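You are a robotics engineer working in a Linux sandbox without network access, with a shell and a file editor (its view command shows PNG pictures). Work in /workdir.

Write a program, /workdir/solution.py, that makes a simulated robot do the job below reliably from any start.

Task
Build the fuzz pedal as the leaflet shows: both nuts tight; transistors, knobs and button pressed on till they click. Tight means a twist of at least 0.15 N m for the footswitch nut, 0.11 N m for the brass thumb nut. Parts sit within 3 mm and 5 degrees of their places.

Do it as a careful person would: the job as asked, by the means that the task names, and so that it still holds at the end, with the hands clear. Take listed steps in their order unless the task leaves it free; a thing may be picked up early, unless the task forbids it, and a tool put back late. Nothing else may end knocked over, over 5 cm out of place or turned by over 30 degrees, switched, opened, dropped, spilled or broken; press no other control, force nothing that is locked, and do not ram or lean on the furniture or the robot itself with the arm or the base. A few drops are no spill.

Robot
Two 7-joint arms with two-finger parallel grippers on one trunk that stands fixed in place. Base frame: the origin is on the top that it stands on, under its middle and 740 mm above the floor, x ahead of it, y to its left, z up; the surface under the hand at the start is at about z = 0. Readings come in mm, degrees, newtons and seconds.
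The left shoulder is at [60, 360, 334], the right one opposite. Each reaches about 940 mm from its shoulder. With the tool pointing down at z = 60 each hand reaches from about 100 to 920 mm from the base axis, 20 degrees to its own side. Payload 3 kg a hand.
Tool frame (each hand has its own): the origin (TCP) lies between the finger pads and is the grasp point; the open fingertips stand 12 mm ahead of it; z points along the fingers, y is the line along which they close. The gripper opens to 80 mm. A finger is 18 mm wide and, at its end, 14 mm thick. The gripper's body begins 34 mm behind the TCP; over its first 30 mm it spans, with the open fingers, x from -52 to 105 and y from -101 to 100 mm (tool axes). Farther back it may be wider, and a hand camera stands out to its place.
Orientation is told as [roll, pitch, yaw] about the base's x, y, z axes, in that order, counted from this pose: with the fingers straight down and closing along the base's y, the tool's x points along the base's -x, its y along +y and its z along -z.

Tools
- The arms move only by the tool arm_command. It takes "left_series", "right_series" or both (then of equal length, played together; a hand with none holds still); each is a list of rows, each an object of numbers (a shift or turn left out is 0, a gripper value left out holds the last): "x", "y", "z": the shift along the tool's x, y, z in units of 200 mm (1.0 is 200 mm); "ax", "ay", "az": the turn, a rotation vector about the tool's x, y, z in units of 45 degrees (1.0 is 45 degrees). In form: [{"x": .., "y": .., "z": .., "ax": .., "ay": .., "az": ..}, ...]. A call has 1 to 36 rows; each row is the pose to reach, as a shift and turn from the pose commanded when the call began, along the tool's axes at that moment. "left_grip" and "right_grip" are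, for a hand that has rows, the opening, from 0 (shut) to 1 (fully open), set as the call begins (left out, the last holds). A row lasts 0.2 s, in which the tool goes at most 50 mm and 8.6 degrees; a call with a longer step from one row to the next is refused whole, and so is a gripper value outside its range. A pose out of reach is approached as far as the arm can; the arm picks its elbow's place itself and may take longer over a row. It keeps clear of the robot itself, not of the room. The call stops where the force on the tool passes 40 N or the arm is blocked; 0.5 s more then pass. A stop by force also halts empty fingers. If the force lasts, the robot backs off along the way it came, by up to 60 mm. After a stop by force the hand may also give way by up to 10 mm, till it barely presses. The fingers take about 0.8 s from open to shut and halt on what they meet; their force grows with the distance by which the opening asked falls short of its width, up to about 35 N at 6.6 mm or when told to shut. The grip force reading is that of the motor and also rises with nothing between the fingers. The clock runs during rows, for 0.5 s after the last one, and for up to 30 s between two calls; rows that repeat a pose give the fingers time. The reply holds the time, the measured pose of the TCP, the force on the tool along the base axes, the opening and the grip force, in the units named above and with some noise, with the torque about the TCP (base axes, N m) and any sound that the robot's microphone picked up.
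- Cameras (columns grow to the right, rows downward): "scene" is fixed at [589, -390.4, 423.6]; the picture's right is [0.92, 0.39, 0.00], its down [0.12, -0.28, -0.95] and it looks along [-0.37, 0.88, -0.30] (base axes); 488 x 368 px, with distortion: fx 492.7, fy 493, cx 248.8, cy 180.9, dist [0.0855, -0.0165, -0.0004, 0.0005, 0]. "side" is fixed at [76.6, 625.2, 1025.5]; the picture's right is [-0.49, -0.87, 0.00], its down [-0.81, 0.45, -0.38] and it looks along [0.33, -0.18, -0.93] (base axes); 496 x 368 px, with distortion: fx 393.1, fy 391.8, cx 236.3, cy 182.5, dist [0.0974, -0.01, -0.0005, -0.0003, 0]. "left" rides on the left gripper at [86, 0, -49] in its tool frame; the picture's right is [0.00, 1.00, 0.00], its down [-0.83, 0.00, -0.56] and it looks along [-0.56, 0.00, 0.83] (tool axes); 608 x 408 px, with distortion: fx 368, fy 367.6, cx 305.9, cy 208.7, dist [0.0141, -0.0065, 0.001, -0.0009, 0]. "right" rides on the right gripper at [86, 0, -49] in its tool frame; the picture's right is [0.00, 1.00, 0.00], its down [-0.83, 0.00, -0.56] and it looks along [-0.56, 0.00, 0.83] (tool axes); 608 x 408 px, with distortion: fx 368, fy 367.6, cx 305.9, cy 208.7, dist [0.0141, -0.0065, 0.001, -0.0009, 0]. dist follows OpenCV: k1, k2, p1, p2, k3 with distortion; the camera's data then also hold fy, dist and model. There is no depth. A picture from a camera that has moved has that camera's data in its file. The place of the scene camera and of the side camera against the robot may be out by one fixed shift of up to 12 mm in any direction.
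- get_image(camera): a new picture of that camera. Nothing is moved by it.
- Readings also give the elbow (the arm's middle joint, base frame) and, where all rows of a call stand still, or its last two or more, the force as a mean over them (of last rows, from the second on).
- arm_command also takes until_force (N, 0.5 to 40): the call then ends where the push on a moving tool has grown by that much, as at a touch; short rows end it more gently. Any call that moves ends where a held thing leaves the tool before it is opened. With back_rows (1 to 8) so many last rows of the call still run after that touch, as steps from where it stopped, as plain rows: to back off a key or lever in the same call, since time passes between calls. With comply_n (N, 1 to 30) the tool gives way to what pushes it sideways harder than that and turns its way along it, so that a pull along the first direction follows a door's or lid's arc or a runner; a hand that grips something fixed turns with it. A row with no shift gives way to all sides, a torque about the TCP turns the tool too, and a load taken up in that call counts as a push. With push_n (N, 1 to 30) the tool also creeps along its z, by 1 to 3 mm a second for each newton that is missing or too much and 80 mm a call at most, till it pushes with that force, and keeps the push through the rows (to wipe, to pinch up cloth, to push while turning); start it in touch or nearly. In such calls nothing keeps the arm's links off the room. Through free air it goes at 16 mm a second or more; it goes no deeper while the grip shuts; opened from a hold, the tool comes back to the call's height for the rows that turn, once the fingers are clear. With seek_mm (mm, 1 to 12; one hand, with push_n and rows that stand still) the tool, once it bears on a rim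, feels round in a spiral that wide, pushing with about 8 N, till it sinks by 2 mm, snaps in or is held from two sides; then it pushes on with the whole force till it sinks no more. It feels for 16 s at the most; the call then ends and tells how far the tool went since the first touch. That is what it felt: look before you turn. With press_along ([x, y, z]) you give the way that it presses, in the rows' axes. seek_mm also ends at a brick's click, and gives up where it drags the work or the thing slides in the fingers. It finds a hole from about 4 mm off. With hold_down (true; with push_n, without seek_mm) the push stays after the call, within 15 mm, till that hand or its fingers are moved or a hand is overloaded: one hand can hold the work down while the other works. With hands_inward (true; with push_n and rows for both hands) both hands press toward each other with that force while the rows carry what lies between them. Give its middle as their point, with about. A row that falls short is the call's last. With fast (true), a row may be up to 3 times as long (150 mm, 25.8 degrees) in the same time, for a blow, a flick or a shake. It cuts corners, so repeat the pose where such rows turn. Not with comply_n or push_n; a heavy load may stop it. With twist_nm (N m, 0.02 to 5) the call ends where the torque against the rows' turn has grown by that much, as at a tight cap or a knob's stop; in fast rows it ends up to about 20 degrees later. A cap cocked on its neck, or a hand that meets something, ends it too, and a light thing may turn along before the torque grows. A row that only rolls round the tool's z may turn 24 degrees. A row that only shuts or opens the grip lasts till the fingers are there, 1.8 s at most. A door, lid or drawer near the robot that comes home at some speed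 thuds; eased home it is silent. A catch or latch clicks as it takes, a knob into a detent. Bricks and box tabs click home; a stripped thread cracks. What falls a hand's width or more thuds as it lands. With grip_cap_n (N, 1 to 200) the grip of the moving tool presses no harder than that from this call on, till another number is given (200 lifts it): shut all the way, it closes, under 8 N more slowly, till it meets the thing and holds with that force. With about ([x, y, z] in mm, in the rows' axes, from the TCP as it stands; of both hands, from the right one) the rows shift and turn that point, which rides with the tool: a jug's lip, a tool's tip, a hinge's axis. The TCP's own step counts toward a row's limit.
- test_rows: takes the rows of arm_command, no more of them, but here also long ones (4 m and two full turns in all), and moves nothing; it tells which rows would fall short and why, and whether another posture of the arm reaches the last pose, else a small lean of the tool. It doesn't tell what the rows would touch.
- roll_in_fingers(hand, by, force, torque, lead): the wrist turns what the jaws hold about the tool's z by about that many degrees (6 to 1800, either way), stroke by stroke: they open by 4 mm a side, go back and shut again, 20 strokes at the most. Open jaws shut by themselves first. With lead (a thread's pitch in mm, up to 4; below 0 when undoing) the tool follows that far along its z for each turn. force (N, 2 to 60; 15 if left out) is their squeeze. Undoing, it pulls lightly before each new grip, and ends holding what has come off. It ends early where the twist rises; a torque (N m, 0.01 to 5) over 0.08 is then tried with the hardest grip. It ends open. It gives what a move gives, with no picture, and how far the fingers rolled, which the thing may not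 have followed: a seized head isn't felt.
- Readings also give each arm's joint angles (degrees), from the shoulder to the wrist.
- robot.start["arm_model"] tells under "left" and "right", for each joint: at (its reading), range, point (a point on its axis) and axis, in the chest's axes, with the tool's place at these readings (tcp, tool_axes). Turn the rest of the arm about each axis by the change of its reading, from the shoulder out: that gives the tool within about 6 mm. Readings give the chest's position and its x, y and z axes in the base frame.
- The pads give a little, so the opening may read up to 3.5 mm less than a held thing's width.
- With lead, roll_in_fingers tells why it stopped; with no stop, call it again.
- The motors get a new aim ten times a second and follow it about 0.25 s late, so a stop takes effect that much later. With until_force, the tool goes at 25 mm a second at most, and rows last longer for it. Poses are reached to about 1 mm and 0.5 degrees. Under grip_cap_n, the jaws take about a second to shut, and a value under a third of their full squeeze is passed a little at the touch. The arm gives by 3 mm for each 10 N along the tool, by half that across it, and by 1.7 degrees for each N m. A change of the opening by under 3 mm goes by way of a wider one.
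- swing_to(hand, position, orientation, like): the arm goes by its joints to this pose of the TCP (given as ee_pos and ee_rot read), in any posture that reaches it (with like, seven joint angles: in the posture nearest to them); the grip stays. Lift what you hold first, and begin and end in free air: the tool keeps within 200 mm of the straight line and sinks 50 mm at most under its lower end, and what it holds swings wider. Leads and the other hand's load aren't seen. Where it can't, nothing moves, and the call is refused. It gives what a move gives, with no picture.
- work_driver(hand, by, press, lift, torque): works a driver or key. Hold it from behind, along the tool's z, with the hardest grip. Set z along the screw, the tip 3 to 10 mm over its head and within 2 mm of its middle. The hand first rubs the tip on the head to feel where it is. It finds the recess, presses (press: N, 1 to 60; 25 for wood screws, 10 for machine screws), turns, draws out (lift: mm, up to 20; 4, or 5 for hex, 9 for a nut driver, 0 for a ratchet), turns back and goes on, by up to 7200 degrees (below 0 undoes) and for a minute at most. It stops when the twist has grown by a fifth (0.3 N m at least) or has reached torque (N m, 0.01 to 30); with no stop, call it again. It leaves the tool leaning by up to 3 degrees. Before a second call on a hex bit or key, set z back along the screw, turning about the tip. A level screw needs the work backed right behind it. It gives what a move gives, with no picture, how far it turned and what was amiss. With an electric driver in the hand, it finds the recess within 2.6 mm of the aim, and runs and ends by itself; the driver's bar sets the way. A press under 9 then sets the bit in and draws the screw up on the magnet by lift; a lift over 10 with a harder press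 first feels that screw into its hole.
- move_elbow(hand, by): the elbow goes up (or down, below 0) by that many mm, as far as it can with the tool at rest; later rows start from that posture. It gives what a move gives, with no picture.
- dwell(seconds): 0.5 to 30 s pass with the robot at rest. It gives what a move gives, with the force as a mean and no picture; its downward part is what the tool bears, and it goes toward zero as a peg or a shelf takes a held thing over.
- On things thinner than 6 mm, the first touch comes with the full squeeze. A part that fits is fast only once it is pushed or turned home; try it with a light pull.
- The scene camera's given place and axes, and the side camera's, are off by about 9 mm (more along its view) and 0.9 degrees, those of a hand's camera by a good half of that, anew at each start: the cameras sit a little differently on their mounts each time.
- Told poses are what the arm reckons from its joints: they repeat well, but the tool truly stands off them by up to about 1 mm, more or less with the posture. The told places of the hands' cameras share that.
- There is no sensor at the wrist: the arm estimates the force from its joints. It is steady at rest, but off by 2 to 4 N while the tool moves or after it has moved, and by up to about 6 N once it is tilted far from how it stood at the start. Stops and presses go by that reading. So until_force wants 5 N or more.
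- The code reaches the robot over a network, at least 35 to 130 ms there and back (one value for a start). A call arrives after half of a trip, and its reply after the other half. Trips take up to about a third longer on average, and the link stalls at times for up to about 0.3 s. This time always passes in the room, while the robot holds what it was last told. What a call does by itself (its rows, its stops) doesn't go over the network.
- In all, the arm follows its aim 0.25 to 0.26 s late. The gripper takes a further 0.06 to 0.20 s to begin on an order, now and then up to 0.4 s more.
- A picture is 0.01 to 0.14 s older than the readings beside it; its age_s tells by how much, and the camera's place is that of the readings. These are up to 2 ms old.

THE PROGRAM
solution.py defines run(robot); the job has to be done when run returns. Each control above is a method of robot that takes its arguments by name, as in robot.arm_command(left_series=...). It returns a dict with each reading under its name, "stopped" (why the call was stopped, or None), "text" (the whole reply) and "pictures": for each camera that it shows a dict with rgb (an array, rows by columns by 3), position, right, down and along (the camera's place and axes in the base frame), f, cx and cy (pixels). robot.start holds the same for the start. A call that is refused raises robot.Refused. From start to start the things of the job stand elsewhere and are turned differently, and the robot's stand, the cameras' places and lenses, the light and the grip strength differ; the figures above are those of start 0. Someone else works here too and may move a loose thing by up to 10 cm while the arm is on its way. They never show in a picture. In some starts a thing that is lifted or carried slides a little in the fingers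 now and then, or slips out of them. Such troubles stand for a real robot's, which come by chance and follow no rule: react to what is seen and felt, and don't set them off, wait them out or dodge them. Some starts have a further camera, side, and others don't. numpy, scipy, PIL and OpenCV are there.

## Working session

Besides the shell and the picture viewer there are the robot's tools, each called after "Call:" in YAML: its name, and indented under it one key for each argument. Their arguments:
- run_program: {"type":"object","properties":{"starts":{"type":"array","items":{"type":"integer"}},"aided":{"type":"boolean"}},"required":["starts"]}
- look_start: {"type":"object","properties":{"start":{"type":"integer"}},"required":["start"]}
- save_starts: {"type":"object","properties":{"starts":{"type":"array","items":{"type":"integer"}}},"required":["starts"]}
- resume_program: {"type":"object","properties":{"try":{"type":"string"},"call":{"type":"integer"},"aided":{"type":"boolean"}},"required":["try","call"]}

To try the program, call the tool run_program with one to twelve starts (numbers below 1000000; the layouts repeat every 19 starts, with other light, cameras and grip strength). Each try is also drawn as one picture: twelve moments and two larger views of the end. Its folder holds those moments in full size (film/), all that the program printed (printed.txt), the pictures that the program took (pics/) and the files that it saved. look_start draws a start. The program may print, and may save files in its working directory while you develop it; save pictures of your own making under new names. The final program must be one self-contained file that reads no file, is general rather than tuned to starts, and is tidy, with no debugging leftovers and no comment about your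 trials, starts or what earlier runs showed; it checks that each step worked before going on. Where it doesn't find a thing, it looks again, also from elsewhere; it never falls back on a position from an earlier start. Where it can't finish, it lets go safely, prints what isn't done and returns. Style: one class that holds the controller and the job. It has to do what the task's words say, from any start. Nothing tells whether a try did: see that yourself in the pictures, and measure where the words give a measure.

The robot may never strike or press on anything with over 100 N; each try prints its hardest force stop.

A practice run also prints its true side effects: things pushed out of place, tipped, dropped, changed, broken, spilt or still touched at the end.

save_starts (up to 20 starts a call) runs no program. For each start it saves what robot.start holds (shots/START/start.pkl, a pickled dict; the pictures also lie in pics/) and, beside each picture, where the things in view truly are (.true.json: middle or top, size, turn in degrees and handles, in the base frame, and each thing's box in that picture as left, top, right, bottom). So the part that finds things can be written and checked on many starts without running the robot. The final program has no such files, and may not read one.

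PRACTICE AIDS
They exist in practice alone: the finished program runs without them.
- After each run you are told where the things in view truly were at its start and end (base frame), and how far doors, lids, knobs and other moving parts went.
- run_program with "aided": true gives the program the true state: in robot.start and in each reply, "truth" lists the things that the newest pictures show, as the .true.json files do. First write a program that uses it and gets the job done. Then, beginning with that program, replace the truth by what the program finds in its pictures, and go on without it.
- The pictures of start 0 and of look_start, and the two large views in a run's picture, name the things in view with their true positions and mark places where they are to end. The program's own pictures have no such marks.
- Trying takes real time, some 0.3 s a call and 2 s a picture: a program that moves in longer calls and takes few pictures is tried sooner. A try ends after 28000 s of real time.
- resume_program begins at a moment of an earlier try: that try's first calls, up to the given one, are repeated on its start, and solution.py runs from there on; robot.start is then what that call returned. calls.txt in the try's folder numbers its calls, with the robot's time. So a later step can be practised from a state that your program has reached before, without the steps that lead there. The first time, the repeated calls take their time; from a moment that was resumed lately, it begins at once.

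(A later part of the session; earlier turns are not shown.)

```bash
cd /workdir; cat src/30_see.py
```

```text
    # ---------------------------------------------------------------- seeing

    def look(self, arm):
        picture = self.robot.get_image(camera=arm.name)['pictures'][arm.name]
        return self.make_view(arm, picture)

    @staticmethod
    def make_view(arm, picture):
        rgb = cv2.GaussianBlur(np.asarray(picture['rgb'], np.float32), (0, 0), 0.6)
        fingers = [box(0, side * (arm.gap / 2 + 8), 20, 17, -40, 13) for side in BOTH]
        screens = [(fingers, np.eye(4))] + ([(SHAPES[arm.load.kind], arm.load.grip)] if arm.load else [])
        return SimpleNamespace(
            arm=arm, tool=arm.pose, rgb=rgb, screens=screens, load=arm.load, lines=None,
            focal=np.array([picture['f'], picture.get('fy', picture['f'])]),
            centre=np.array([picture['cx'], picture['cy']]), bend=picture.get('dist', np.zeros(5)))

    @staticmethod
    def project(view, points, into=None):
        local = carry(inverse(view.tool @ view.arm.camera) if into is None else into, points)
        flat = local[..., :2] / np.maximum(local[..., 2:], 1)
        square = (flat ** 2).sum(-1, keepdims=True).clip(0, 2)
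        k1, k2, p1, p2 = view.bend[:4]
        skew = np.array([p2, p1])
        flat = flat * (1 + k1 * square + k2 * square ** 2 + 2 * (flat @ skew)[..., None]) + square * skew
        return flat * view.focal + view.centre

    @staticmethod
    def framed(view, pixels, border=5):
        return ((pixels > border) & (pixels < np.array(view.rgb.shape[1::-1]) - border - 1)).all(-1)

    @staticmethod
    def sample(view, pixels, image=None):
        grid = pixels.reshape(len(pixels), -1, 2).astype(np.float32)
        values = cv2.remap(view.rgb if image is None else image, grid, None, cv2.INTER_LINEAR)
        return values.reshape(*pixels.shape[:-1], -1)

    @staticmethod
    def edges(solids, eye=(300.0, 0.0, 300.0), step=1.2):
        """Points on the edges of the solids and on their outlines as seen from the eye, and their directions."""
        points, directions = [], []

        def line(start, end):
            span = np.subtract(end, start)
            size = length(span)
            count = int(np.ceil(size / step / (1 + size / 80)))
            points.append(start + span * ((np.arange(count) + 0.5) / max(count, 1))[:, None])
            directions.append(np.tile(span / max(size, 1e-6), (count, 1)))

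        for form, x, y, a, b, low, high in solids:
            if form == 'box':
                ring = [(x - a, y - b), (x + a, y - b), (x + a, y + b), (x - a, y + b)]
                for corner, before in zip(ring, ring[-1:] + ring):
                    line((*corner, low), (*corner, high))
                    for z in {low, high}:
                        line((*corner, z), (*before, z))
                continue
            turn = np.linspace(0, 2 * np.pi, max(12, int(2 * np.pi * a / step)), endpoint=False)
            for z, radius in {(low, a), (high, b)}:
                points.append(np.c_[x + radius * np.cos(turn), y + radius * np.sin(turn), z + 0 * turn])
                directions.append(np.c_[-np.sin(turn), np.cos(turn), 0 * turn])
            toward = np.arctan2(eye[1] - y, eye[0] - x)
            aside = np.arccos(a / max(a, np.hypot(eye[0] - x, eye[1] - y)))
            for angle in (toward - aside, toward + aside):
                c, s = np.cos(angle), np.sin(angle)
                line((x + a * c, y + a * s, low), (x + b * c, y + b * s, high))
        return np.vstack(points), np.vstack(directions)

    @staticmethod
    def hidden(points, eye, solids, grow=-0.1):
        """Which points have one of the solids between them and the eye."""
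        rays = eye - points
        rays[np.abs(rays) < 1e-9] = 1e-9
        covered = np.zeros(len(points), bool)
        for form, x, y, a, b, low, high in solids:
            if low == high:
                continue
            if form == 'cylinder':
                a = b = min(a, b)
            one = (np.array([x - a - grow, y - b - grow, low - 0.01]) - points) / rays
            two = (np.array([x + a + grow, y + b + grow, high + grow]) - points) / rays
            enter, leave = np.minimum(one, two), np.maximum(one, two)
            if form == 'cylinder':
                off = points[:, :2] - (x, y)
                square, mixed = (rays[:, :2] ** 2).sum(1), (off * rays[:, :2]).sum(1)
                root = np.sqrt(np.maximum(mixed ** 2 - square * ((off ** 2).sum(1) - (a + grow) ** 2), 0))
                enter[:, :2], leave[:, :2] = ((-mixed - root) / square)[:, None], ((root - mixed) / square)[:, None]
            covered |= np.maximum(enter.max(1), 0) < np.minimum(leave.min(1), 1)
        return covered

    def in_sight(self, view, points, thing=None):
        """Which points are in the picture and not behind the fingers, their load or a known thing."""
        eye = (view.tool @ view.arm.camera)[:3, 3]
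        seen = self.framed(view, self.project(view, points))
        screens = [(solids, view.tool @ pose) for solids, pose in view.screens[:1 if thing is view.load else 2]]
        screens += [(SHAPES[other.kind], other.pose) for other in self.things
                    if other is not thing and other is not view.load and other.pose is not None
                    and length(other.pose[:3, 3] - points.mean(0)) < 200]
        for solids, pose in screens:
            into = inverse(pose)
            seen &= ~self.hidden(carry(into, points), carry(into, eye), solids, 0.3)
        return seen

    def outline(self, view, thing, pose=None, step=1.2):
        """The thing's edge points that show in the picture: in its own frame, as pixels, and their normals."""
        pose = thing.pose if pose is None else pose
        eye = (inverse(pose) @ view.tool @ view.arm.camera)[:3, 3]
        points, directions = self.edges(SHAPES[thing.kind], eye, step)
        seen = ~self.hidden(points, eye, SHAPES[thing.kind]) & self.in_sight(view, carry(pose, points), thing)
        pixels = self.project(view, carry(pose, points[seen]))
        along = self.project(view, carry(pose, points[seen] + 0.05 * directions[seen])) - pixels
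        return points[seen], pixels, along[:, ::-1] * (-1, 1) / (length(along)[:, None] + 1e-9)

    def nearest_edges(self, view, pixels, normals, reach):
        """How far along its normal each pixel is from an edge in the picture, and how clear that edge is."""
        steps = np.arange(-reach - 1, reach + 1.01, 0.5)
        colours = self.sample(view, pixels[:, None] + steps[:, None] * normals[:, None])
        slope = length(colours[:, 2:] - colours[:, :-2])
        contrast = slope / (colours[:, 1:-1].mean(2) + 25)
        peaks = (slope[:, 1:-1] >= slope[:, :-2]) & (slope[:, 1:-1] > slope[:, 2:])
        merit = peaks * np.minimum(contrast[:, 1:-1], 0.3) * np.exp(-1.5 * (steps[2:-2] / reach) ** 2)
        rows, best = np.arange(len(pixels)), merit.argmax(1) + 1
        before, peak, after = slope[rows, best - 1], slope[rows, best], slope[rows, best + 1]
        misses = steps[best + 1] + 0.25 * (before - after) / np.minimum(before - 2 * peak + after, -1e-6)
        return misses, np.clip((contrast[rows, best] - 0.03) / 0.1, 0, 1) * peaks.any(1)

    def fit(self, things, views, spread, camera_spread=FIXED, reaches=(4, 2.5, 1.5, 1.5), guides=None):
        """Shift the things, and the camera on its mount, till their edges lie on those of the pictures.

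        The spreads say how far each may be off along and about its axes. Gives the share of edge
        points that were found, and their number.
        """
        arm = views[0].arm
        stiffness = 2 / (np.r_[np.tile(spread, len(things)), camera_spread] + 1e-4) ** 2
        total = np.zeros(len(stiffness))
        for reach in reaches:
            blocks = []
            for number, thing in enumerate(things):
                for view, guide in zip(views, guides or views):
                    points, pixels, normals = self.outline(view, thing)
                    if len(points) < 4:
                        continue
                    into = inverse(view.tool @ arm.camera) @ thing.pose
                    local = carry(into, points)
                    pull = np.c_[normals, -(normals * local[:, :2]).sum(1) / local[:, 2]] * view.focal[0] / local[:, 2:]
                    rates = np.zeros((len(points), len(total)))
                    own = pull @ into[:3, :3]
                    rates[:, 6 * number:6 * number + 6] = np.c_[own, np.radians(np.cross(points, own))]
                    rates[:, -6:] = -np.c_[pull, np.radians(np.cross(local, pull))]
                    misses, clear = self.nearest_edges(view, pixels, normals, reach)
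                    if guides:
                        misses, clear = ((self.project(view, points, guide) - pixels) * normals).sum(1), clear * 0 + 1
                    blocks.append((rates, misses, clear))
            if not blocks:
                return 0.0, 0
            rates, misses, clear = map(np.concatenate, zip(*blocks))
            change = np.zeros(len(total))
            for _ in range(8):
                weighted = rates.T * (clear / (1 + ((misses - rates @ change) / (reach / 3.5)) ** 2) ** 2)
                change = np.linalg.solve(weighted @ rates + np.diag(stiffness), weighted @ misses - stiffness * total)
            total += change
            for thing, own in zip(things, change.reshape(-1, 6)):
                thing.pose = thing.pose @ nudge(own)
            arm.camera = arm.camera @ nudge(change[-6:])
        return np.mean(np.minimum(2 * clear, 1) * (np.abs(misses - rates @ change) < 0.9)), len(misses)

    @staticmethod
    def line_maps(view):
        """For eight directions and three tolerances, how clearly an edge with that normal is near each pixel."""
        if view.lines is None:
            level = cv2.blur(view.rgb.mean(2), (3, 3)) + 25
            across, down = (cv2.Sobel(view.rgb, -1, *order, scale=1 / 8) / level[..., None] for order in ((1, 0), (0, 1)))
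            maps = []
            for angle in np.arange(8) * np.pi / 8:
                c, s = float(np.cos(angle)), float(np.sin(angle))
                merit = np.clip((length(across * c + down * s) - 1.3 * length(down * c - across * s) - 0.015) / 0.1, 0, 1)
                maps.append([cv2.GaussianBlur(cv2.dilate(merit, np.ones((size, size))), (0, 0), 0.5 * size)
                             for size in (1, 3, 6)])
            view.lines = np.array(maps, np.float16).swapaxes(0, 1)
        return view.lines

    def match(self, view, thing, pose, shifts, tolerance):
        """How well the thing's edges fit the picture at each shift from the pose."""
        points, _, normals = self.outline(view, thing, pose, 2.5)
        if len(points) < 8:
            return np.zeros(len(shifts))
        keep = slice(None, None, len(points) // 120 + 1)
        pixels = self.project(view, carry(pose, points[keep]) + shifts[:, None])
        turn = np.round(np.arctan2(normals[keep, 1], normals[keep, 0]) * 8 / np.pi).astype(int) % 8
        inside = self.framed(view, pixels, 1)
        columns, rows = np.moveaxis(np.round(pixels).astype(int) * inside[..., None], -1, 0)
        return (self.line_maps(view)[tolerance][turn, rows, columns] * inside).mean(1, dtype=float)

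    def search(self, view, thing, radius, turns=(0,)):
        """Put the thing where it fits the picture best, within the radius and among the turns."""
        pixel = length((view.tool @ view.arm.camera - thing.pose)[:3, 3]) / view.focal[0]
        tolerance = 2 if radius > 25 * pixel else 1
        steps = np.arange(0, radius, (2 * tolerance - 0.5) * pixel)
        steps = np.r_[-steps[:0:-1], steps]
        shifts = np.array([(x, y, 0) for x in steps for y in steps if np.hypot(x, y) <= radius])
        poses = [frame(*thing.pose[:3, 3], turn) @ frame(*-thing.pose[:3, 3]) @ thing.pose for turn in turns]
        scores = np.array([self.match(view, thing, pose, shifts, tolerance) for pose in poses])
        turn, shift = np.unravel_index(scores.argmax(), scores.shape)
        thing.pose = frame(*shifts[shift]) @ poses[turn]
        return scores.max()
```

```bash
cd /workdir; cat src/50_handle.py
```

```text
    # ---------------------------------------------------------------- handling

    def go(self, arm, poses):
        """Travel to the handiest of the tool poses; gives its number, or None."""
        for _, number, posture in self.options(arm, poses)[:3]:
            if self.travel(arm, posture):
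                return number
        return None

    def can_move(self, arm, pose, margin=8.0):
        posture = arm.q
        change = offset(arm.aim, pose)
        for share in (0.33, 0.67, 1):
            posture, reached = self.follow(arm, posture, arm.aim @ nudge(share * change))
            if not reached[0] or self.arm_gap(arm, posture)[0] < margin:
                return False
        return True

    def calibrate(self, arm):
        """Find how the camera sits on the hand, from views of one large part from several sides."""
        large = [thing for kind in ('cover', 'board', 'base') for thing in self.things if thing.kind == kind]
        for thing in large:
            middle = frame(*thing.pose[:2, 3], thing.pose[2, 3] + 25)
            views, guides = [], []
            sides = list(range(0, 360, 60))
            while sides:
                poses = [middle @ frame(yaw=side + turn) @ DOWN @ frame(pitch=lean) @ frame(z=55) @ arm.camera @
                         frame(z=-distance) @ inverse(arm.camera) for side in sides for turn in (-15, 15)
                         for lean, distance in (((0, 90), (10, 110)) if side % 120 else ((30, 100), (20, 120)))]
                poses = [frame(*(middle[:3, 3] - self.gaze(arm, pose, 195))) @ pose for pose in poses]
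                number = self.go(arm, poses)
                if number is None:
                    break
                sides.pop(number // 4)
                view, known = self.look(arm), thing.pose
                self.search(view, thing, 28, (-4, 0, 4))
                share, count = self.fit([thing], [view], (8, 8, 8, 0.7, 0.7, 3), reaches=(10, 6, 4, 2.5, 1.5))
                self.trace('calibration view', share, count, offset(known, thing.pose))
                if share > 0.65 and count > 100:
                    views.append(view)
                    guides.append(inverse(view.tool @ arm.camera) @ thing.pose)
                thing.pose = known
            if len(views) >= 3:
                camera, known = arm.camera, thing.pose
                self.fit([thing], views, (20, 20, 1, 0, 0, 5), (5, 5, 5, 0.6, 0.6, 0.6), (80, 20, 6), guides)
                share, _ = self.fit([thing], views, (2, 2, 1, 0, 0, 1), (2, 2, 2, 0.5, 0.5, 0.5))
                self.trace('calibrated', arm.name, share, offset(camera, arm.camera))
                if share > 0.7:
                    arm.calibrated = True
                    return
                arm.camera, thing.pose = camera, known

    @staticmethod
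    def gaze(arm, pose, distance):
        """The point that the camera looks at, a little above the picture's middle."""
        return carry(pose @ arm.camera, np.array([0, -0.1, 1]) * distance)

    def locate(self, thing, views, radius=12.0):
        """Measure a thing in close views; False if it is not where it was thought to be."""
        known = thing.pose
        self.search(views[0], thing, radius, (-6, -3, 0, 3, 6) if thing.kind in SYMMETRY else (0,))
        share, count = self.fit([thing], views, (3, 3, 0.4, 0, 0, 3), reaches=(5, 3, 2, 1.5, 1.5))
        self.trace('locate', thing.kind, share, count, offset(known, thing.pose))
        if share < 0.5 or count < 20:
            thing.pose = known
            return False
        return True

    def refine(self, thing, views):
        known = thing.pose
        share, count = self.fit([thing], views, (1.5, 1.5, 1, 0, 0, 1.5), reaches=(4, 2.5, 1.5, 1.5))
        self.trace('refine', thing.kind, share, count, offset(known, thing.pose))
        return share > 0.5

    def vantage(self, arm, pose, thing):
        """Of the tool poses beside this one, the one from which the thing shows best."""
        view = SimpleNamespace(**{**vars(self.blank(arm))})
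        counts = []
        for back in (0, 35, 70, 105):
            view.tool = frame(*(-back * pose[:3, 0] * (1, 1, 0))) @ pose
            if self.can_move(arm, view.tool):
                counts.append((len(self.outline(view, thing)[0]) * (1 - abs(back - 35) / 400), back, view.tool))
        return max(counts, key=lambda count: count[:2])[2] if counts else arm.aim

    def blank(self, arm):
        return self.make_view(arm, self.robot.start['pictures'][arm.name])

    @staticmethod
    def grips(kind, fetching=False):
        """The ways to hold a part: the tool's pose in its frame, the width between the pads, and a cost."""
        found = []
        for number, (x, y, tips, width, turns) in enumerate(HOLDS[kind][:None if fetching else 1]):
            for lean, ahead in LEANS[:None if fetching else 1]:
                tool = frame(ahead * np.sign(lean)) @ DOWN @ frame(pitch=lean)
                height = max(tips - carry(tool, np.array([(9, 0, 12), (-9, 0, 12)]))[:, 2].min(),
                             2.5 - carry(tool, HAND_CORNERS)[:, 2].min())
                found += [SimpleNamespace(pose=frame(x, y, height, turn) @ tool, width=width,
                                          cost=abs(lean) / 20 + ahead + 0.3 * number) for turn in turns]
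        return found

    def stances(self, arm, thing, places, grips, play):
        """For each grip that allows it, the best way to hold the thing at one of the places."""
        places = [place @ frame(yaw=turn) for place in places for turn in SYMMETRY.get(thing.kind, ANY_TURN)]
        poses, gaps = [], []
        for grip in grips:
            poses.append(np.array(places) @ grip.pose)
            gaps.append(np.min([self.hand_gap(above(poses[-1], rise), grip.width + play, thing)
                                for rise in ((0, 10, 25) if grip.pose[2, 2] > -0.99 else (0,))], 0))
        poses, gaps = np.vstack(poses), np.concatenate(gaps)
        free = np.flatnonzero(gaps > 0.7)
        found = [(cost + 6 / (gaps[free[i]] + 1), *divmod(free[i], len(places)), posture)
                 for cost, i, posture in self.options(arm, poses[free], HOVER)]
        return {number: SimpleNamespace(cost=cost, place=places[place], posture=posture)
                for cost, number, place, posture in sorted(found, key=lambda option: -option[0])}

    def plan(self, thing, places, fetching=False):
        """The cheapest way to take the thing and to put it at one of the places with the same grip."""
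        plans = []
        for arm in self.arms:
            grips = self.grips(thing.kind, fetching)
            takes = self.stances(arm, thing, [thing.pose], grips, 10)
            for number in sorted(takes, key=lambda number: takes[number].cost + grips[number].cost)[:3]:
                for put in self.stances(arm, thing, places, [grips[number]], 5).values():
                    idle = np.abs(arm.q - arm.parked).max() < 0.3
                    cost = grips[number].cost + takes[number].cost + put.cost + 1.5 * idle + 3 * (not arm.calibrated)
                    plans.append(SimpleNamespace(cost=cost, arm=arm, grip=grips[number], take=takes[number], put=put))
        return min(plans, key=lambda plan: plan.cost, default=None)

    def in_hand(self, arm, spread):
        thing = arm.load
        view = self.look(arm)
        thing.pose = view.tool @ thing.grip
        share, count = self.fit([thing], [view], spread)
        self.trace('in hand', thing.kind, share, count, offset(thing.grip, inverse(view.tool) @ thing.pose), arm.gap)
        return inverse(view.tool) @ thing.pose, view

    def pick(self, thing, plan):
        arm, grip, width = plan.arm, plan.grip.pose, plan.grip.width
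        thing.pose = plan.take.place
        if not self.travel(arm, plan.take.posture):
            return False
        hover = arm.aim
        self.move(arm, self.vantage(arm, hover, thing), opening=width + 10)
        views = [self.look(arm)]
        if not self.locate(thing, views):
            return False
        top = max(solid[6] for solid in SHAPES[thing.kind])
        if top > 30 or grip[2, 2] > -0.99:
            self.move(arm, above(thing.pose @ grip, HOVER))
        self.move(arm, above(thing.pose @ grip, top + 20 - grip[2, 3]))
        views.append(self.look(arm))
        if not self.refine(thing, views):
            return False
        self.move(arm, thing.pose @ grip, until_force=10)
        self.move(arm, opening=0)
        self.trace('gripped', offset(thing.pose @ grip, arm.pose), arm.gap, arm.force)
        thing.grip, arm.load = inverse(arm.pose) @ thing.pose, thing
        thing.grip, _ = self.in_hand(arm, (1, 2, 0, 0, 0, 2))
        self.move(arm, above(arm.aim, HOVER))
        self.in_hand(arm, (1, 1, 1, 1, 1, 1))
        return True

    def held(self, arm):
        return [SimpleNamespace(pose=inverse(arm.load.grip), width=arm.gap)]

    def approach(self, arm, host, seat, entry):
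        """Bring the held part just over its seat on the host; gives the tool pose with the part home."""
        thing = arm.load
        stance = self.stances(arm, thing, [host.pose @ seat], self.held(arm), 5)[0]
        seat = inverse(host.pose) @ stance.place
        self.travel(arm, stance.posture)
        self.move(arm, self.vantage(arm, arm.aim, host))
        views = [self.look(arm)]
        self.locate(host, views)
        if entry > 20:
            self.move(arm, frame(z=HOVER) @ host.pose @ seat @ inverse(thing.grip))
        self.move(arm, frame(z=entry + 5) @ host.pose @ seat @ inverse(thing.grip))
        _, view = self.in_hand(arm, (1, 1, 1, 1, 1, 1))
        self.refine(host, views + [view])
        home = host.pose @ seat @ inverse(thing.grip)
        self.settle(arm, frame(z=entry + 3) @ home)
        self.trace('over', offset(home, arm.pose))
        return home

    def release(self, arm):
        thing, arm.load = arm.load, None
        thing.pose = arm.pose @ thing.grip
        thing.pose = frame(*thing.pose[:3, 3], heading(thing.pose))
        self.move(arm, opening=arm.gap + 5)
        self.move(arm, above(arm.aim, HOVER))

    def free_places(self, thing, near):
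        """Places on the table with room for the thing and the fingers, the roomiest near a point first."""
        spots = np.array([(x, y, 20) for x in range(170, 460, 20) for y in range(-200, int(self.wall) - 120, 20)], float)
        points = np.vstack([carry(other.pose, self.cloud(other.kind, 8)) for other in self.things if other is not thing])
        room = np.minimum(length(spots[:, None, :2] - points[:, :2]).min(1), self.room_gap(spots) - 60)
        room -= length(self.cloud(thing.kind)[:, :2]).max()
        merit = np.minimum(room, 45) - 0.08 * length(spots[:, :2] - near[:2])
        places = []
        for spot in spots[np.argsort(-merit)][np.sort(-merit) < np.inf]:
            if all(length(spot - place[:3, 3]) > 70 for place in places) and len(places) < 6:
                places.append(frame(*spot[:2]))
        return places

    def set_down(self, arm, posture, place):
        self.travel(arm, posture)
        home = place @ inverse(arm.load.grip)
        self.move(arm, above(home, 8))
        self.move(arm, frame(z=-3) @ home, step=5, until_force=6)
        self.release(arm)
```

```bash
cd /workdir; cat dev/dev0.py dev/mk.sh dev/p.sh dev/off.py dev/show.py dev/e6.py dev/e7.py
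```

```text
import pickle,time
np.set_printoptions(suppress=True, precision=2, linewidth=200)
KIND={'pedal base':'base','pedal battery':'battery','fuzz circuit board':'board','spacer':'spacer','footswitch':'footswitch','pedal cover':'cover','transistor':'transistor','pedal knob':'knob','footswitch nut':'footswitch nut','brass thumb nut':'thumb nut','footswitch button':'button'}
def fmt(w):
    if isinstance(w,(float,np.floating)): return f'{w:.2f}'
    if isinstance(w,SimpleNamespace): return getattr(w,'name',getattr(w,'kind','?'))
    return str(w)
class Dev(PedalBuilder):
    n=0; calls=0; now=0
    def trace(self,*words):
        if words[0]!='swing': print(f'[{self.now:.0f}s #{self.calls} p{self.n-1}]',*map(fmt,words),flush=True)
    def call(self,control,**a):
        r=super().call(control,**a); self.calls+=1; self.now=r.get('t',0); self.reply=r
        if r['stopped'] or 'sound' in r['text'].lower() or 'click' in r['text'].lower() or 'thud' in r['text'].lower() or 'push_n' in a or control not in('arm_command','swing_to'):
            self.trace('  >',control,{k:v for k,v in a.items() if 'series' not in k},r['stopped'],'|',' / '.join(l for l in r['text'].split('\n') if not l.startswith(('left_','right_','chest','t:'))))
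        return r
    def look(self,arm):
        r=self.robot.get_image(camera=arm.name); pic=r['pictures'][arm.name]; self.calls+=1; self.truth=r.get('truth')
        d=dict(pic=pic,arm=arm.name,pose=arm.pose,gap=arm.gap,camera=arm.camera,truth=self.truth,things=[dict(vars(t)) for t in self.things],load=[t is arm.load for t in self.things])
        pickle.dump(d,open(f'shot_{self.n:03d}.pkl','wb')); self.n+=1
        return self.make_view(arm,pic)
    def save(self,name):
        pickle.dump(dict(things=self.things,wall=self.wall,leaflet=self.leaflet,arms=[(a.camera,a.calibrated,a.load,a.aim) for a in self.arms]),open(f'state_{name}.pkl','wb')); self.trace('SAVED',name,'after call',self.calls)
    def restore(self,f):
        d=pickle.load(open(f,'rb')); self.things=d['things']; self.wall=d['wall']; self.leaflet=d['leaflet']
        for a,s in zip(self.arms,d['arms']): a.camera,a.calibrated,a.load,a.aim=s
    def tell(self,kind):
        for t in self.reply.get('truth') or self.truth or []:
            if KIND.get(t['name'])==kind: print('    truth',kind,t['centre'],t['yaw']+90,t['tilt'],t['foot_top_z'])
    def from_shot(self,f):
        d=pickle.load(open(f,'rb')); self.things=[SimpleNamespace(**t) for t in d['things']]
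        arm=self.arms[d['arm']=='right']; arm.camera=d['camera']; arm.calibrated=True
        for t,l in zip(self.things,d['load']):
            if l: arm.load=t
#!/bin/bash
cd /workdir; cat src/*.py dev/dev0.py "$@" > solution.py; python3 -m py_compile solution.py && wc -l solution.py
#!/bin/bash
d=$(ls -d /workdir/runs/${1:-}* | tail -1); echo $d
sed -e 's/stopped in row[^|]*the force on the tool changed.*/TOUCH/' -e "s/[a-z]* joints allow a turn about the tool's z of: //" $d/printed.txt | cut -c1-${2:-260}
import pickle,glob,sys,time,json
exec(''.join(open(f).read() for f in sorted(glob.glob('/workdir/src/*.py'))))
exec(open('/workdir/dev/truth.py').read())
np.set_printoptions(suppress=True, precision=2, linewidth=200)
KIND={'pedal base':'base','pedal battery':'battery','fuzz circuit board':'board','spacer':'spacer','footswitch':'footswitch','pedal cover':'cover','transistor':'transistor','pedal knob':'knob','footswitch nut':'footswitch nut','brass thumb nut':'thumb nut','footswitch button':'button'}
def builder(start):
    class R: pass
    R.start=pickle.load(open(f'/workdir/shots/{start%19}/start.pkl','rb'))
    return PedalBuilder(R)
def overlay(b,view,things,zoom=2,crop=None):
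    im=cv2.resize(np.clip(view.raw if hasattr(view,'raw') else view.rgb,0,255).astype(np.uint8)[...,::-1].copy(),None,fx=zoom,fy=zoom,interpolation=cv2.INTER_CUBIC)
    allp=[]
    for t in things:
        P,uv,n=b.outline(view,t)
        if len(P)<2: continue
        d,w=b.nearest_edges(view,uv,n,1.5); allp.append(uv)
        for p,a,c in zip((uv+.5)*zoom-.5,d,w): cv2.circle(im,(int(round(p[0])),int(round(p[1]))),1 if zoom>1.5 else 0,(255,0,255) if c>.3 and abs(a)<.9 else (255,255,0),-1)
    if crop:
        c=(np.vstack(allp).min(0)+np.vstack(allp).max(0))/2*zoom if allp else (300*zoom,200*zoom)
        im=cv2.getRectSubPix(im,crop,(float(int(c[0]))+.5,float(int(c[1]))+.5))
    return im
def sheet(T,cols,out='/workdir/pics/s.png'):
    T=list(T)
    while len(T)%cols: T.append(T[0]*0)
    cv2.imwrite(out,np.vstack([np.hstack(T[r:r+cols]) for r in range(0,len(T),cols)]))
def shot(b,run,i):
    d=pickle.load(open(glob.glob(f'/workdir/runs/{run}*/shot_{i:03d}.pkl')[0],'rb'))
    arm=b.arms[d['arm']=='right']; arm.pose=d['pose']; arm.gap=d['gap']; arm.camera=d['camera']
    b.things=[SimpleNamespace(**t) for t in d['things']]; arm.load=None
    for t,l in zip(b.things,d['load']):
        if l: arm.load=t; t.pose=arm.pose@t.grip
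    v=b.make_view(arm,d['pic']); v.raw=d['pic']['rgb']; v.truth=d['truth']; return v
def world(start):
    b=builder(start); T=truth(start); s=start%19
    b.wall={2:650,17:650,0:850,18:850}.get(s,550)
    for t in T:
        if t['name']=='pedal leaflet': b.leaflet=frame(*t['centre'][:2],0,t['yaw']+90)@frame(-96.5)
        if t['name'] in KIND: b.things.append(SimpleNamespace(kind=KIND[t['name']],pose=frame(t['centre'][0],t['centre'][1],0,t['yaw']+90)))
    if s in (0,2): b.leaflet=frame(523,b.wall-380)
    for a in b.arms: a.calibrated=True
    return b
SEATS=[('battery',30,0,6),('board',27.5,0,26),('transistor',10,13.5,27.65),('transistor',10,-13.5,27.65),('spacer',-14,0,27.65),('spacer',70,0,27.65),('footswitch',-62,0,18),('cover',0,0,6),('thumb nut',70,0,49),('footswitch nut',-62,0,49),('knob',38,14.5,50),('knob',38,-14.5,50),('button',-62,0,60)]
exec(open('/workdir/dev/off.py').read())
# show.py run cols zoom overlay ids...
run=sys.argv[1]; b=builder(int(glob.glob(f'/workdir/runs/{run}*')[0].split('start')[1])); T=[]
ids=[]
for a in sys.argv[5:]: ids+=list(range(int(a.split('-')[0]),int(a.split('-')[-1])+1))
for i in ids:
    v=shot(b,run,i); im=overlay(b,v,b.things if sys.argv[4]=='1' else [],float(sys.argv[3])); cv2.putText(im,str(i),(3,14),0,0.5,(0,255,255)); T.append(im)
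sheet(T,int(sys.argv[2]))

def run(robot):
    b=Dev(robot); L,R=b.arms; t0=time.time()
    b.leaflet=frame(516,176,0,1)
    b.things=[SimpleNamespace(kind=k,pose=frame(x,y,0,a)) for k,x,y,a in [('base', 396.0, 163.0, 15.0), ('battery', 237.0, 137.0, -62.0), ('board', 250.0, 36.0, 2.0), ('spacer', 337.0, -62.0, -1.0), ('spacer', 150.0, -6.0, 220.0), ('footswitch', 455.0, 50.0, 164.0), ('cover', 347.0, 288.0, 174.0), ('transistor', 229.0, 264.0, -7.0), ('knob', 258.0, 198.0, 128.0), ('transistor', 330.0, 28.0, -49.0), ('knob', 175.0, 314.0, 10.0), ('footswitch nut', 89.0, 228.0, 170.0), ('thumb nut', 372.0, 363.0, 77.0), ('button', 436.0, 357.0, 228.0)]]
    get=lambda k:[t for t in b.things if t.kind==k]
    base,=get('base'); board,=get('board')
    for thing,host,seat,entry in [(get('battery')[0],base,frame(30,0,6),8),(board,base,frame(27.5,0,26),31),(get('transistor')[0],board,frame(-17.5,13.5,1.65),4.5),(get('transistor')[1],board,frame(-17.5,-13.5,1.65),4.5),
           (get('spacer')[0],base,frame(-14,0,27.65),16.5),(get('spacer')[1],base,frame(70,0,27.65),29.5),(get('footswitch')[0],base,frame(-62,0,18),7),(get('cover')[0],base,frame(0,0,6),62)]:
        plan=b.plan(thing,[host.pose@seat]); arm=plan.arm
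        print('====',thing.kind,arm.name,plan.cost,time.time()-t0)
        if not arm.calibrated:
            b.calibrate(arm); plan=b.plan(thing,[host.pose@seat],arms=[arm])
        if not b.pick(thing,plan): return
        home=b.approach(arm,host,seat,entry); b.save(thing.kind+str(b.calls))
        goal=arm.aim@inverse(frame(z=0))
        b.move(arm,frame(z=-entry-6)@arm.aim,step=5,until_force=7)
        b.trace('down',offset(home,arm.pose),arm.force); b.in_hand(arm,(1,1,1,1,1,1))
        if thing.kind=='transistor':
            b.move(arm,rest=6,push_n=20); b.trace('pushed',offset(home,arm.pose),arm.force); b.in_hand(arm,(1,1,1,1,1,1))
        b.release(arm); v=b.look(arm); b.refine(thing,[v]); print(offset(host.pose@seat,thing.pose)); b.tell(thing.kind); b.tell('base')
def run(robot):
    robot.start=dict(robot.start); s0=pickle.load(open('/workdir/shots/7/start.pkl','rb'))
    robot.start['pictures']=s0['pictures']
    b=Dev(robot); L,R=b.arms; t0=time.time(); arm=R
    b.leaflet=frame(546,180,0,0); b.from_shot('/workdir/runs/009_start7/shot_071.pkl')
    get=lambda k:[t for t in b.things if t.kind==k]
    base,=get('base'); board,=get('board'); sw,=get('footswitch'); cover,=get('cover')
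    for t,seat in ((get('battery')[0],frame(30,0,6)),(board,frame(27.5,0,26))): t.pose=base.pose@seat
    thing,=get('footswitch nut'); seat=frame(-62,0,43)
    plan=b.plan(thing,b.free_places(thing,np.array([300,0])),True); print(plan.grip,plan.arm.name)
    b.pick(thing,plan); b.set_down(arm,plan.put.posture,plan.put.place)
    plan=b.plan(thing,[cover.pose@seat])
    b.pick(thing,plan)
    home=b.approach(arm,cover,seat,20); b.save('nut')
    b.move(arm,frame(z=-26)@arm.aim,step=5,until_force=6)
    b.trace('down',offset(home,arm.pose),arm.force,arm.twist); b.look(arm); b.tell(thing.kind); b.save('nutdown')
    for k in range(5):
        r=b.move(arm,arm.aim@frame(yaw=-120),turn=23,opening=32) if k else None
        if k: b.move(arm,opening=0)
        for j in range(2):
            r=b.move(arm,arm.aim@frame(yaw=60),turn=12,push_n=6,twist_nm=0.3)
            b.trace('turn',offset(home,arm.pose),arm.force,r['right_wrist_torque'],np.degrees(arm.q[6]))
        b.look(arm); b.tell(thing.kind); b.tell('base')
        b.move(arm,opening=32)
```

```bash
cd /workdir; cat dev/e8.py dev/truth.py; dev/p.sh 016 | tail -60; ls runs/016_start7; tail -20 runs/016_start7/calls.txt; ls shots/7 shots/7/pics
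```

```text
import re
def run(robot):
    b=Dev(robot); L,R=b.arms; t0=time.time()
    b.leaflet=frame(516,176,0,1)
    def scan(arm,c,az,tilt,z,lo=70,hi=170,yaw=0):
        P=lambda d: frame(*c,z,az)@frame(d,0,0,yaw+(180 if tilt<=0 else 0))@DOWN@frame(pitch=tilt if tilt<=0 else tilt)
        def ok(d):
            ch=offset(arm.aim,P(d)); t=robot.test_rows(**{arm.name+'_series':[dict(zip(('x','y','z','ax','ay','az'),map(float,ch/np.repeat([200,45],3))))]})['text']
            return 'every row' in t or 'no clear posture' not in t, t
        r,t=ok(hi); why=''
        if not r: print(arm.name,c,az,tilt,z,'--',t[36:90]); return
        for k in range(6):
            m=(lo+hi)/2; r,t=ok(m)
            if r: hi=m
            else: lo=m; why=t
        print(arm.name,c,az,tilt,z,yaw,round(hi),P(hi)[:3,2],P(hi)[:3,0],why[36:90])
    b.go(R,[frame(300,100,150,0)@DOWN])
    for tilt in (-35,-45,35,45,55,65,80): scan(R,(60,360),-60,tilt,17)
    for tilt in (0,-15,-30,30,50): scan(R,(0,0),55,tilt,17,30)
    for tilt in (0,-30,50): scan(R,(0,0),0,tilt,17,30)
    b.move(R,opening=25)
    for tilt in (-35,55,65,80): scan(R,(60,360),-60,tilt,17)
    b.go(L,[frame(350,300,150,0)@DOWN]); b.move(L,opening=25)
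    for az in (-30,45):
        for tilt in (0,-25,-35,-45,45,55,65): scan(L,(60,360),az,tilt,17,hi=220)
    for tilt in (0,-15,-30,30,50): scan(L,(0,0),55,tilt,17,30)
import json,glob,numpy as np
def truth(i):
    seen=set(); ts=[]
    for f in sorted(glob.glob(f'/workdir/shots/{i%19}/pics/*.true.json')):
        for t in json.load(open(f))['things']:
            key=(t['name'],tuple(t['centre']))
            if key not in seen: seen.add(key); ts.append(t)
    return ts
SHORT={'pedal base':'base','pedal battery':'battery','fuzz circuit board':'board','spacer':'spacer','footswitch':'switch','pedal cover':'cover','transistor':'transistor','pedal knob':'knob','footswitch nut':'nut','brass thumb nut':'thumb','footswitch button':'button'}
/workdir/runs/016_start7
namespace(pose=array([[-0.83,  0.  ,  0.56,  0.  ],
       [ 0.  ,  1.  ,  0.  ,  0.  ],
       [-0.56,  0.  , -0.83, 17.48],
       [ 0.  ,  0.  ,  0.  ,  1.  ]]), width=24, cost=1.7) right
[213s #6 p0] locate footswitch nut 0.57 139 [-0.16 -0.08 -0.07  0.   -0.   -0.  ]
[215s #9 p1] refine footswitch nut 0.52 278 [ 0.   -0.02  0.    0.    0.   -0.  ]
[217s #11 p1] gripped [-0.32 -0.46 -0.01  0.06 -0.1   0.08] 22.60 [-0.3 -2.4  1.5]
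[217s #12 p2] in hand footswitch nut 0.51 55 [ 0.08  0.    0.   -0.    0.   -0.  ] 22.60
[218s #14 p3] in hand footswitch nut 0.85 54 [ 0.08 -0.49  0.3   0.41  0.17 -0.  ] 22.60
[226s #18 p3]   > arm_command {'until_force': 6} TOUCH
[232s #23 p4] locate footswitch nut 0.57 139 [ 0.1   0.65 -0.01 -0.    0.   -0.  ]
[233s #25 p5] refine footswitch nut 0.66 278 [ 0.32 -0.03 -0.85  0.   -0.    0.  ]
[235s #27 p5] gripped [ 0.17  0.31 -0.03 -0.1  -0.2   0.08] 22.60 [-0.4 -2.1  2.4]
[235s #28 p6] in hand footswitch nut 0.73 58 [ 0.34  0.29  0.   -0.    0.   -0.  ] 22.60
[236s #30 p7] in hand footswitch nut 0.50 58 [ 0.05  0.02  0.19  0.03 -0.08  0.  ] 22.60
[240s #33 p8] locate cover 0.89 160 [ 0.31 -0.65 -0.28  0.   -0.   -0.45]
[241s #35 p9] in hand footswitch nut 0.53 58 [ 0.05 -0.16  0.03 -0.03 -0.02 -0.  ] 22.60
[241s #35 p9] refine cover 0.89 289 [-0.25 -0.05 -0.11  0.    0.   -0.02]
[243s #37 p9] over [  0.06  -0.26 -23.04  -0.1    0.2    0.3 ]
[243s #37 p9] SAVED nut after call 37
[245s #38 p9]   > arm_command {'until_force': 6} TOUCH
[245s #38 p9] down [ 0.2  -0.34 -7.24 -0.1   0.1   0.3 ] [-2.3 -2.7  1.9] 0.02
    truth footswitch nut [337.0, 149.0, 62.0] 224.0 8 [56.0, 69.0]
[245s #39 p10] SAVED nutdown after call 39
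[247s #40 p10]   > arm_command {'push_n': 6, 'twist_nm': 0.3} None | [270.0, -130.0]
[247s #40 p10] turn [ 0.33  0.05 -4.14 -0.26 -0.13 60.3 ] [-1.1 -3.9  6.3] [0.12, -0.12, 0.11] -69.70
[248s #41 p10]   > arm_command {'push_n': 6, 'twist_nm': 0.3} None | [210.0, -190.0]
[248s #41 p10] turn [  0.23  -0.12  -3.84   0.09  -0.3  120.4 ] [-1.4 -3.2  3. ] [0.19, -0.08, 0.04] -16.70
    truth footswitch nut [337.0, 147.0, 59.0] 103.0 1 [54.0, 64.0]
    truth base [396.0, 163.0, 29.0] 15.0 0 [0.0, 57.0]
[254s #46 p11]   > arm_command {'push_n': 6, 'twist_nm': 0.3} None | [270.0, -130.0]
[254s #46 p11] turn [-0.16 -0.   -2.54  0.21 -0.11 60.3 ] [-1.9 -5.4  6.6] [0.29, -0.09, 0.02] -68.10
[256s #47 p11]   > arm_command {'push_n': 6, 'twist_nm': 0.3} None | [210.0, -190.0]
[256s #47 p11] turn [ -0.19   0.14  -2.34   0.03  -0.4  120.3 ] [-0.1 -4.3  6.5] [0.14, 0.07, 0.1] -14.90
    truth footswitch nut [337.0, 148.0, 59.0] -16.0 1 [54.0, 63.0]
    truth base [396.0, 163.0, 29.0] 15.0 0 [0.0, 57.0]
[262s #52 p12]   > arm_command {'push_n': 6, 'twist_nm': 0.3} None | [270.0, -130.0]
[262s #52 p12] turn [-0.33 -0.48 -0.04 -0.08 -0.03 60.2 ] [ 0.6 -4.2  4.6] [0.15, 0.12, 0.0] -64.80
[264s #53 p12]   > arm_command {'push_n': 6, 'twist_nm': 0.3} None | [210.0, -190.0]
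[264s #53 p12] turn [ -0.46  -0.52   0.16   0.23   0.18 120.1 ] [ 1.  -4.1  8.9] [0.03, 0.09, 0.07] -12.00
    truth footswitch nut [336.0, 148.0, 58.0] 225.0 1 [54.0, 63.0]
    truth base [396.0, 163.0, 29.0] 15.0 0 [0.0, 57.0]
[270s #58 p13]   > arm_command {'push_n': 6, 'twist_nm': 0.3} None | [270.0, -130.0]
[270s #58 p13] turn [-0.95 -0.57  2.66  0.1   0.08 60.1 ] [ 0.  -3.5  4.1] [0.21, -0.1, 0.08] -62.20
[272s #59 p13]   > arm_command {'push_n': 6, 'twist_nm': 0.3} None | [210.0, -190.0]
[272s #59 p13] turn [ -0.82  -0.54   2.56   0.17   0.08 120.4 ] [-0.5 -2.3  5.3] [0.33, -0.12, 0.13] -9.30
    truth footswitch nut [336.0, 148.0, 58.0] 105.0 1 [53.0, 63.0]
    truth base [396.0, 163.0, 29.0] 15.0 0 [0.0, 57.0]
[275s #62 p14]   > arm_command {'right_grip': 0.4} stopped in row 5 (right hand): the force on the tool passed its limit at 40 N (the readings are from after the stop); the commanded pose is now the measured one | [280.0, -120.0] / stops so far: 1, the hardest
[277s #64 p14]   > arm_command {'push_n': 6, 'twist_nm': 0.3} None | [220.0, -180.0] / stops so far: 1, the hardest at 40 N
[277s #64 p14] turn [ -0.37  -1.16   2.66   0.26   0.03 112.3 ] [0.1 0.3 5.2] [0.21, 0.09, 0.02] -15.20
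[279s #65 p14]   > arm_command {'push_n': 6, 'twist_nm': 0.3} None | [160.0, -240.0] / stops so far: 1, the hardest at 40 N
[279s #65 p14] turn [ -0.28  -0.04   2.26   0.16  -0.12 172.4 ] [ 2.3 -0.1  5.6] [0.19, 0.05, -0.02] 37.30
    truth footswitch nut [336.0, 147.0, 58.0] -9.0 0 [53.0, 62.0]
    truth base [396.0, 163.0, 29.0] 15.0 0 [0.0, 57.0]
calls.txt
film
film.png
pics
printed.txt
shot_000.pkl
shot_001.pkl
shot_002.pkl
shot_003.pkl
shot_004.pkl
shot_005.pkl
shot_006.pkl
shot_007.pkl
shot_008.pkl
shot_009.pkl
shot_010.pkl
shot_011.pkl
shot_012.pkl
shot_013.pkl
shot_014.pkl
shot_015.pkl
solution.py
state_nut.pkl
state_nutdown.pkl
242 255.6 s get_image
243 257.0 s arm_command
244 259.5 s arm_command
245 260.4 s arm_command
246 262.0 s arm_command
247 263.5 s arm_command
248 263.6 s get_image
249 265.0 s arm_command
250 266.7 s arm_command
251 267.9 s arm_command
252 269.8 s arm_command
253 271.8 s arm_command
254 271.8 s get_image
255 273.2 s arm_command
256 274.7 s arm_command
257 275.6 s arm_command
258 277.2 s arm_command
259 278.7 s arm_command
260 278.8 s get_image
261 280.4 s arm_command
shots/7:
pics
start.pkl

shots/7/pics:
000_left.json
000_left.png
000_left.true.json
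000_right.json
000_right.png
000_right.true.json
000_scene.json
000_scene.png
000_scene.true.json
000_side.json
000_side.png
000_side.true.json
```

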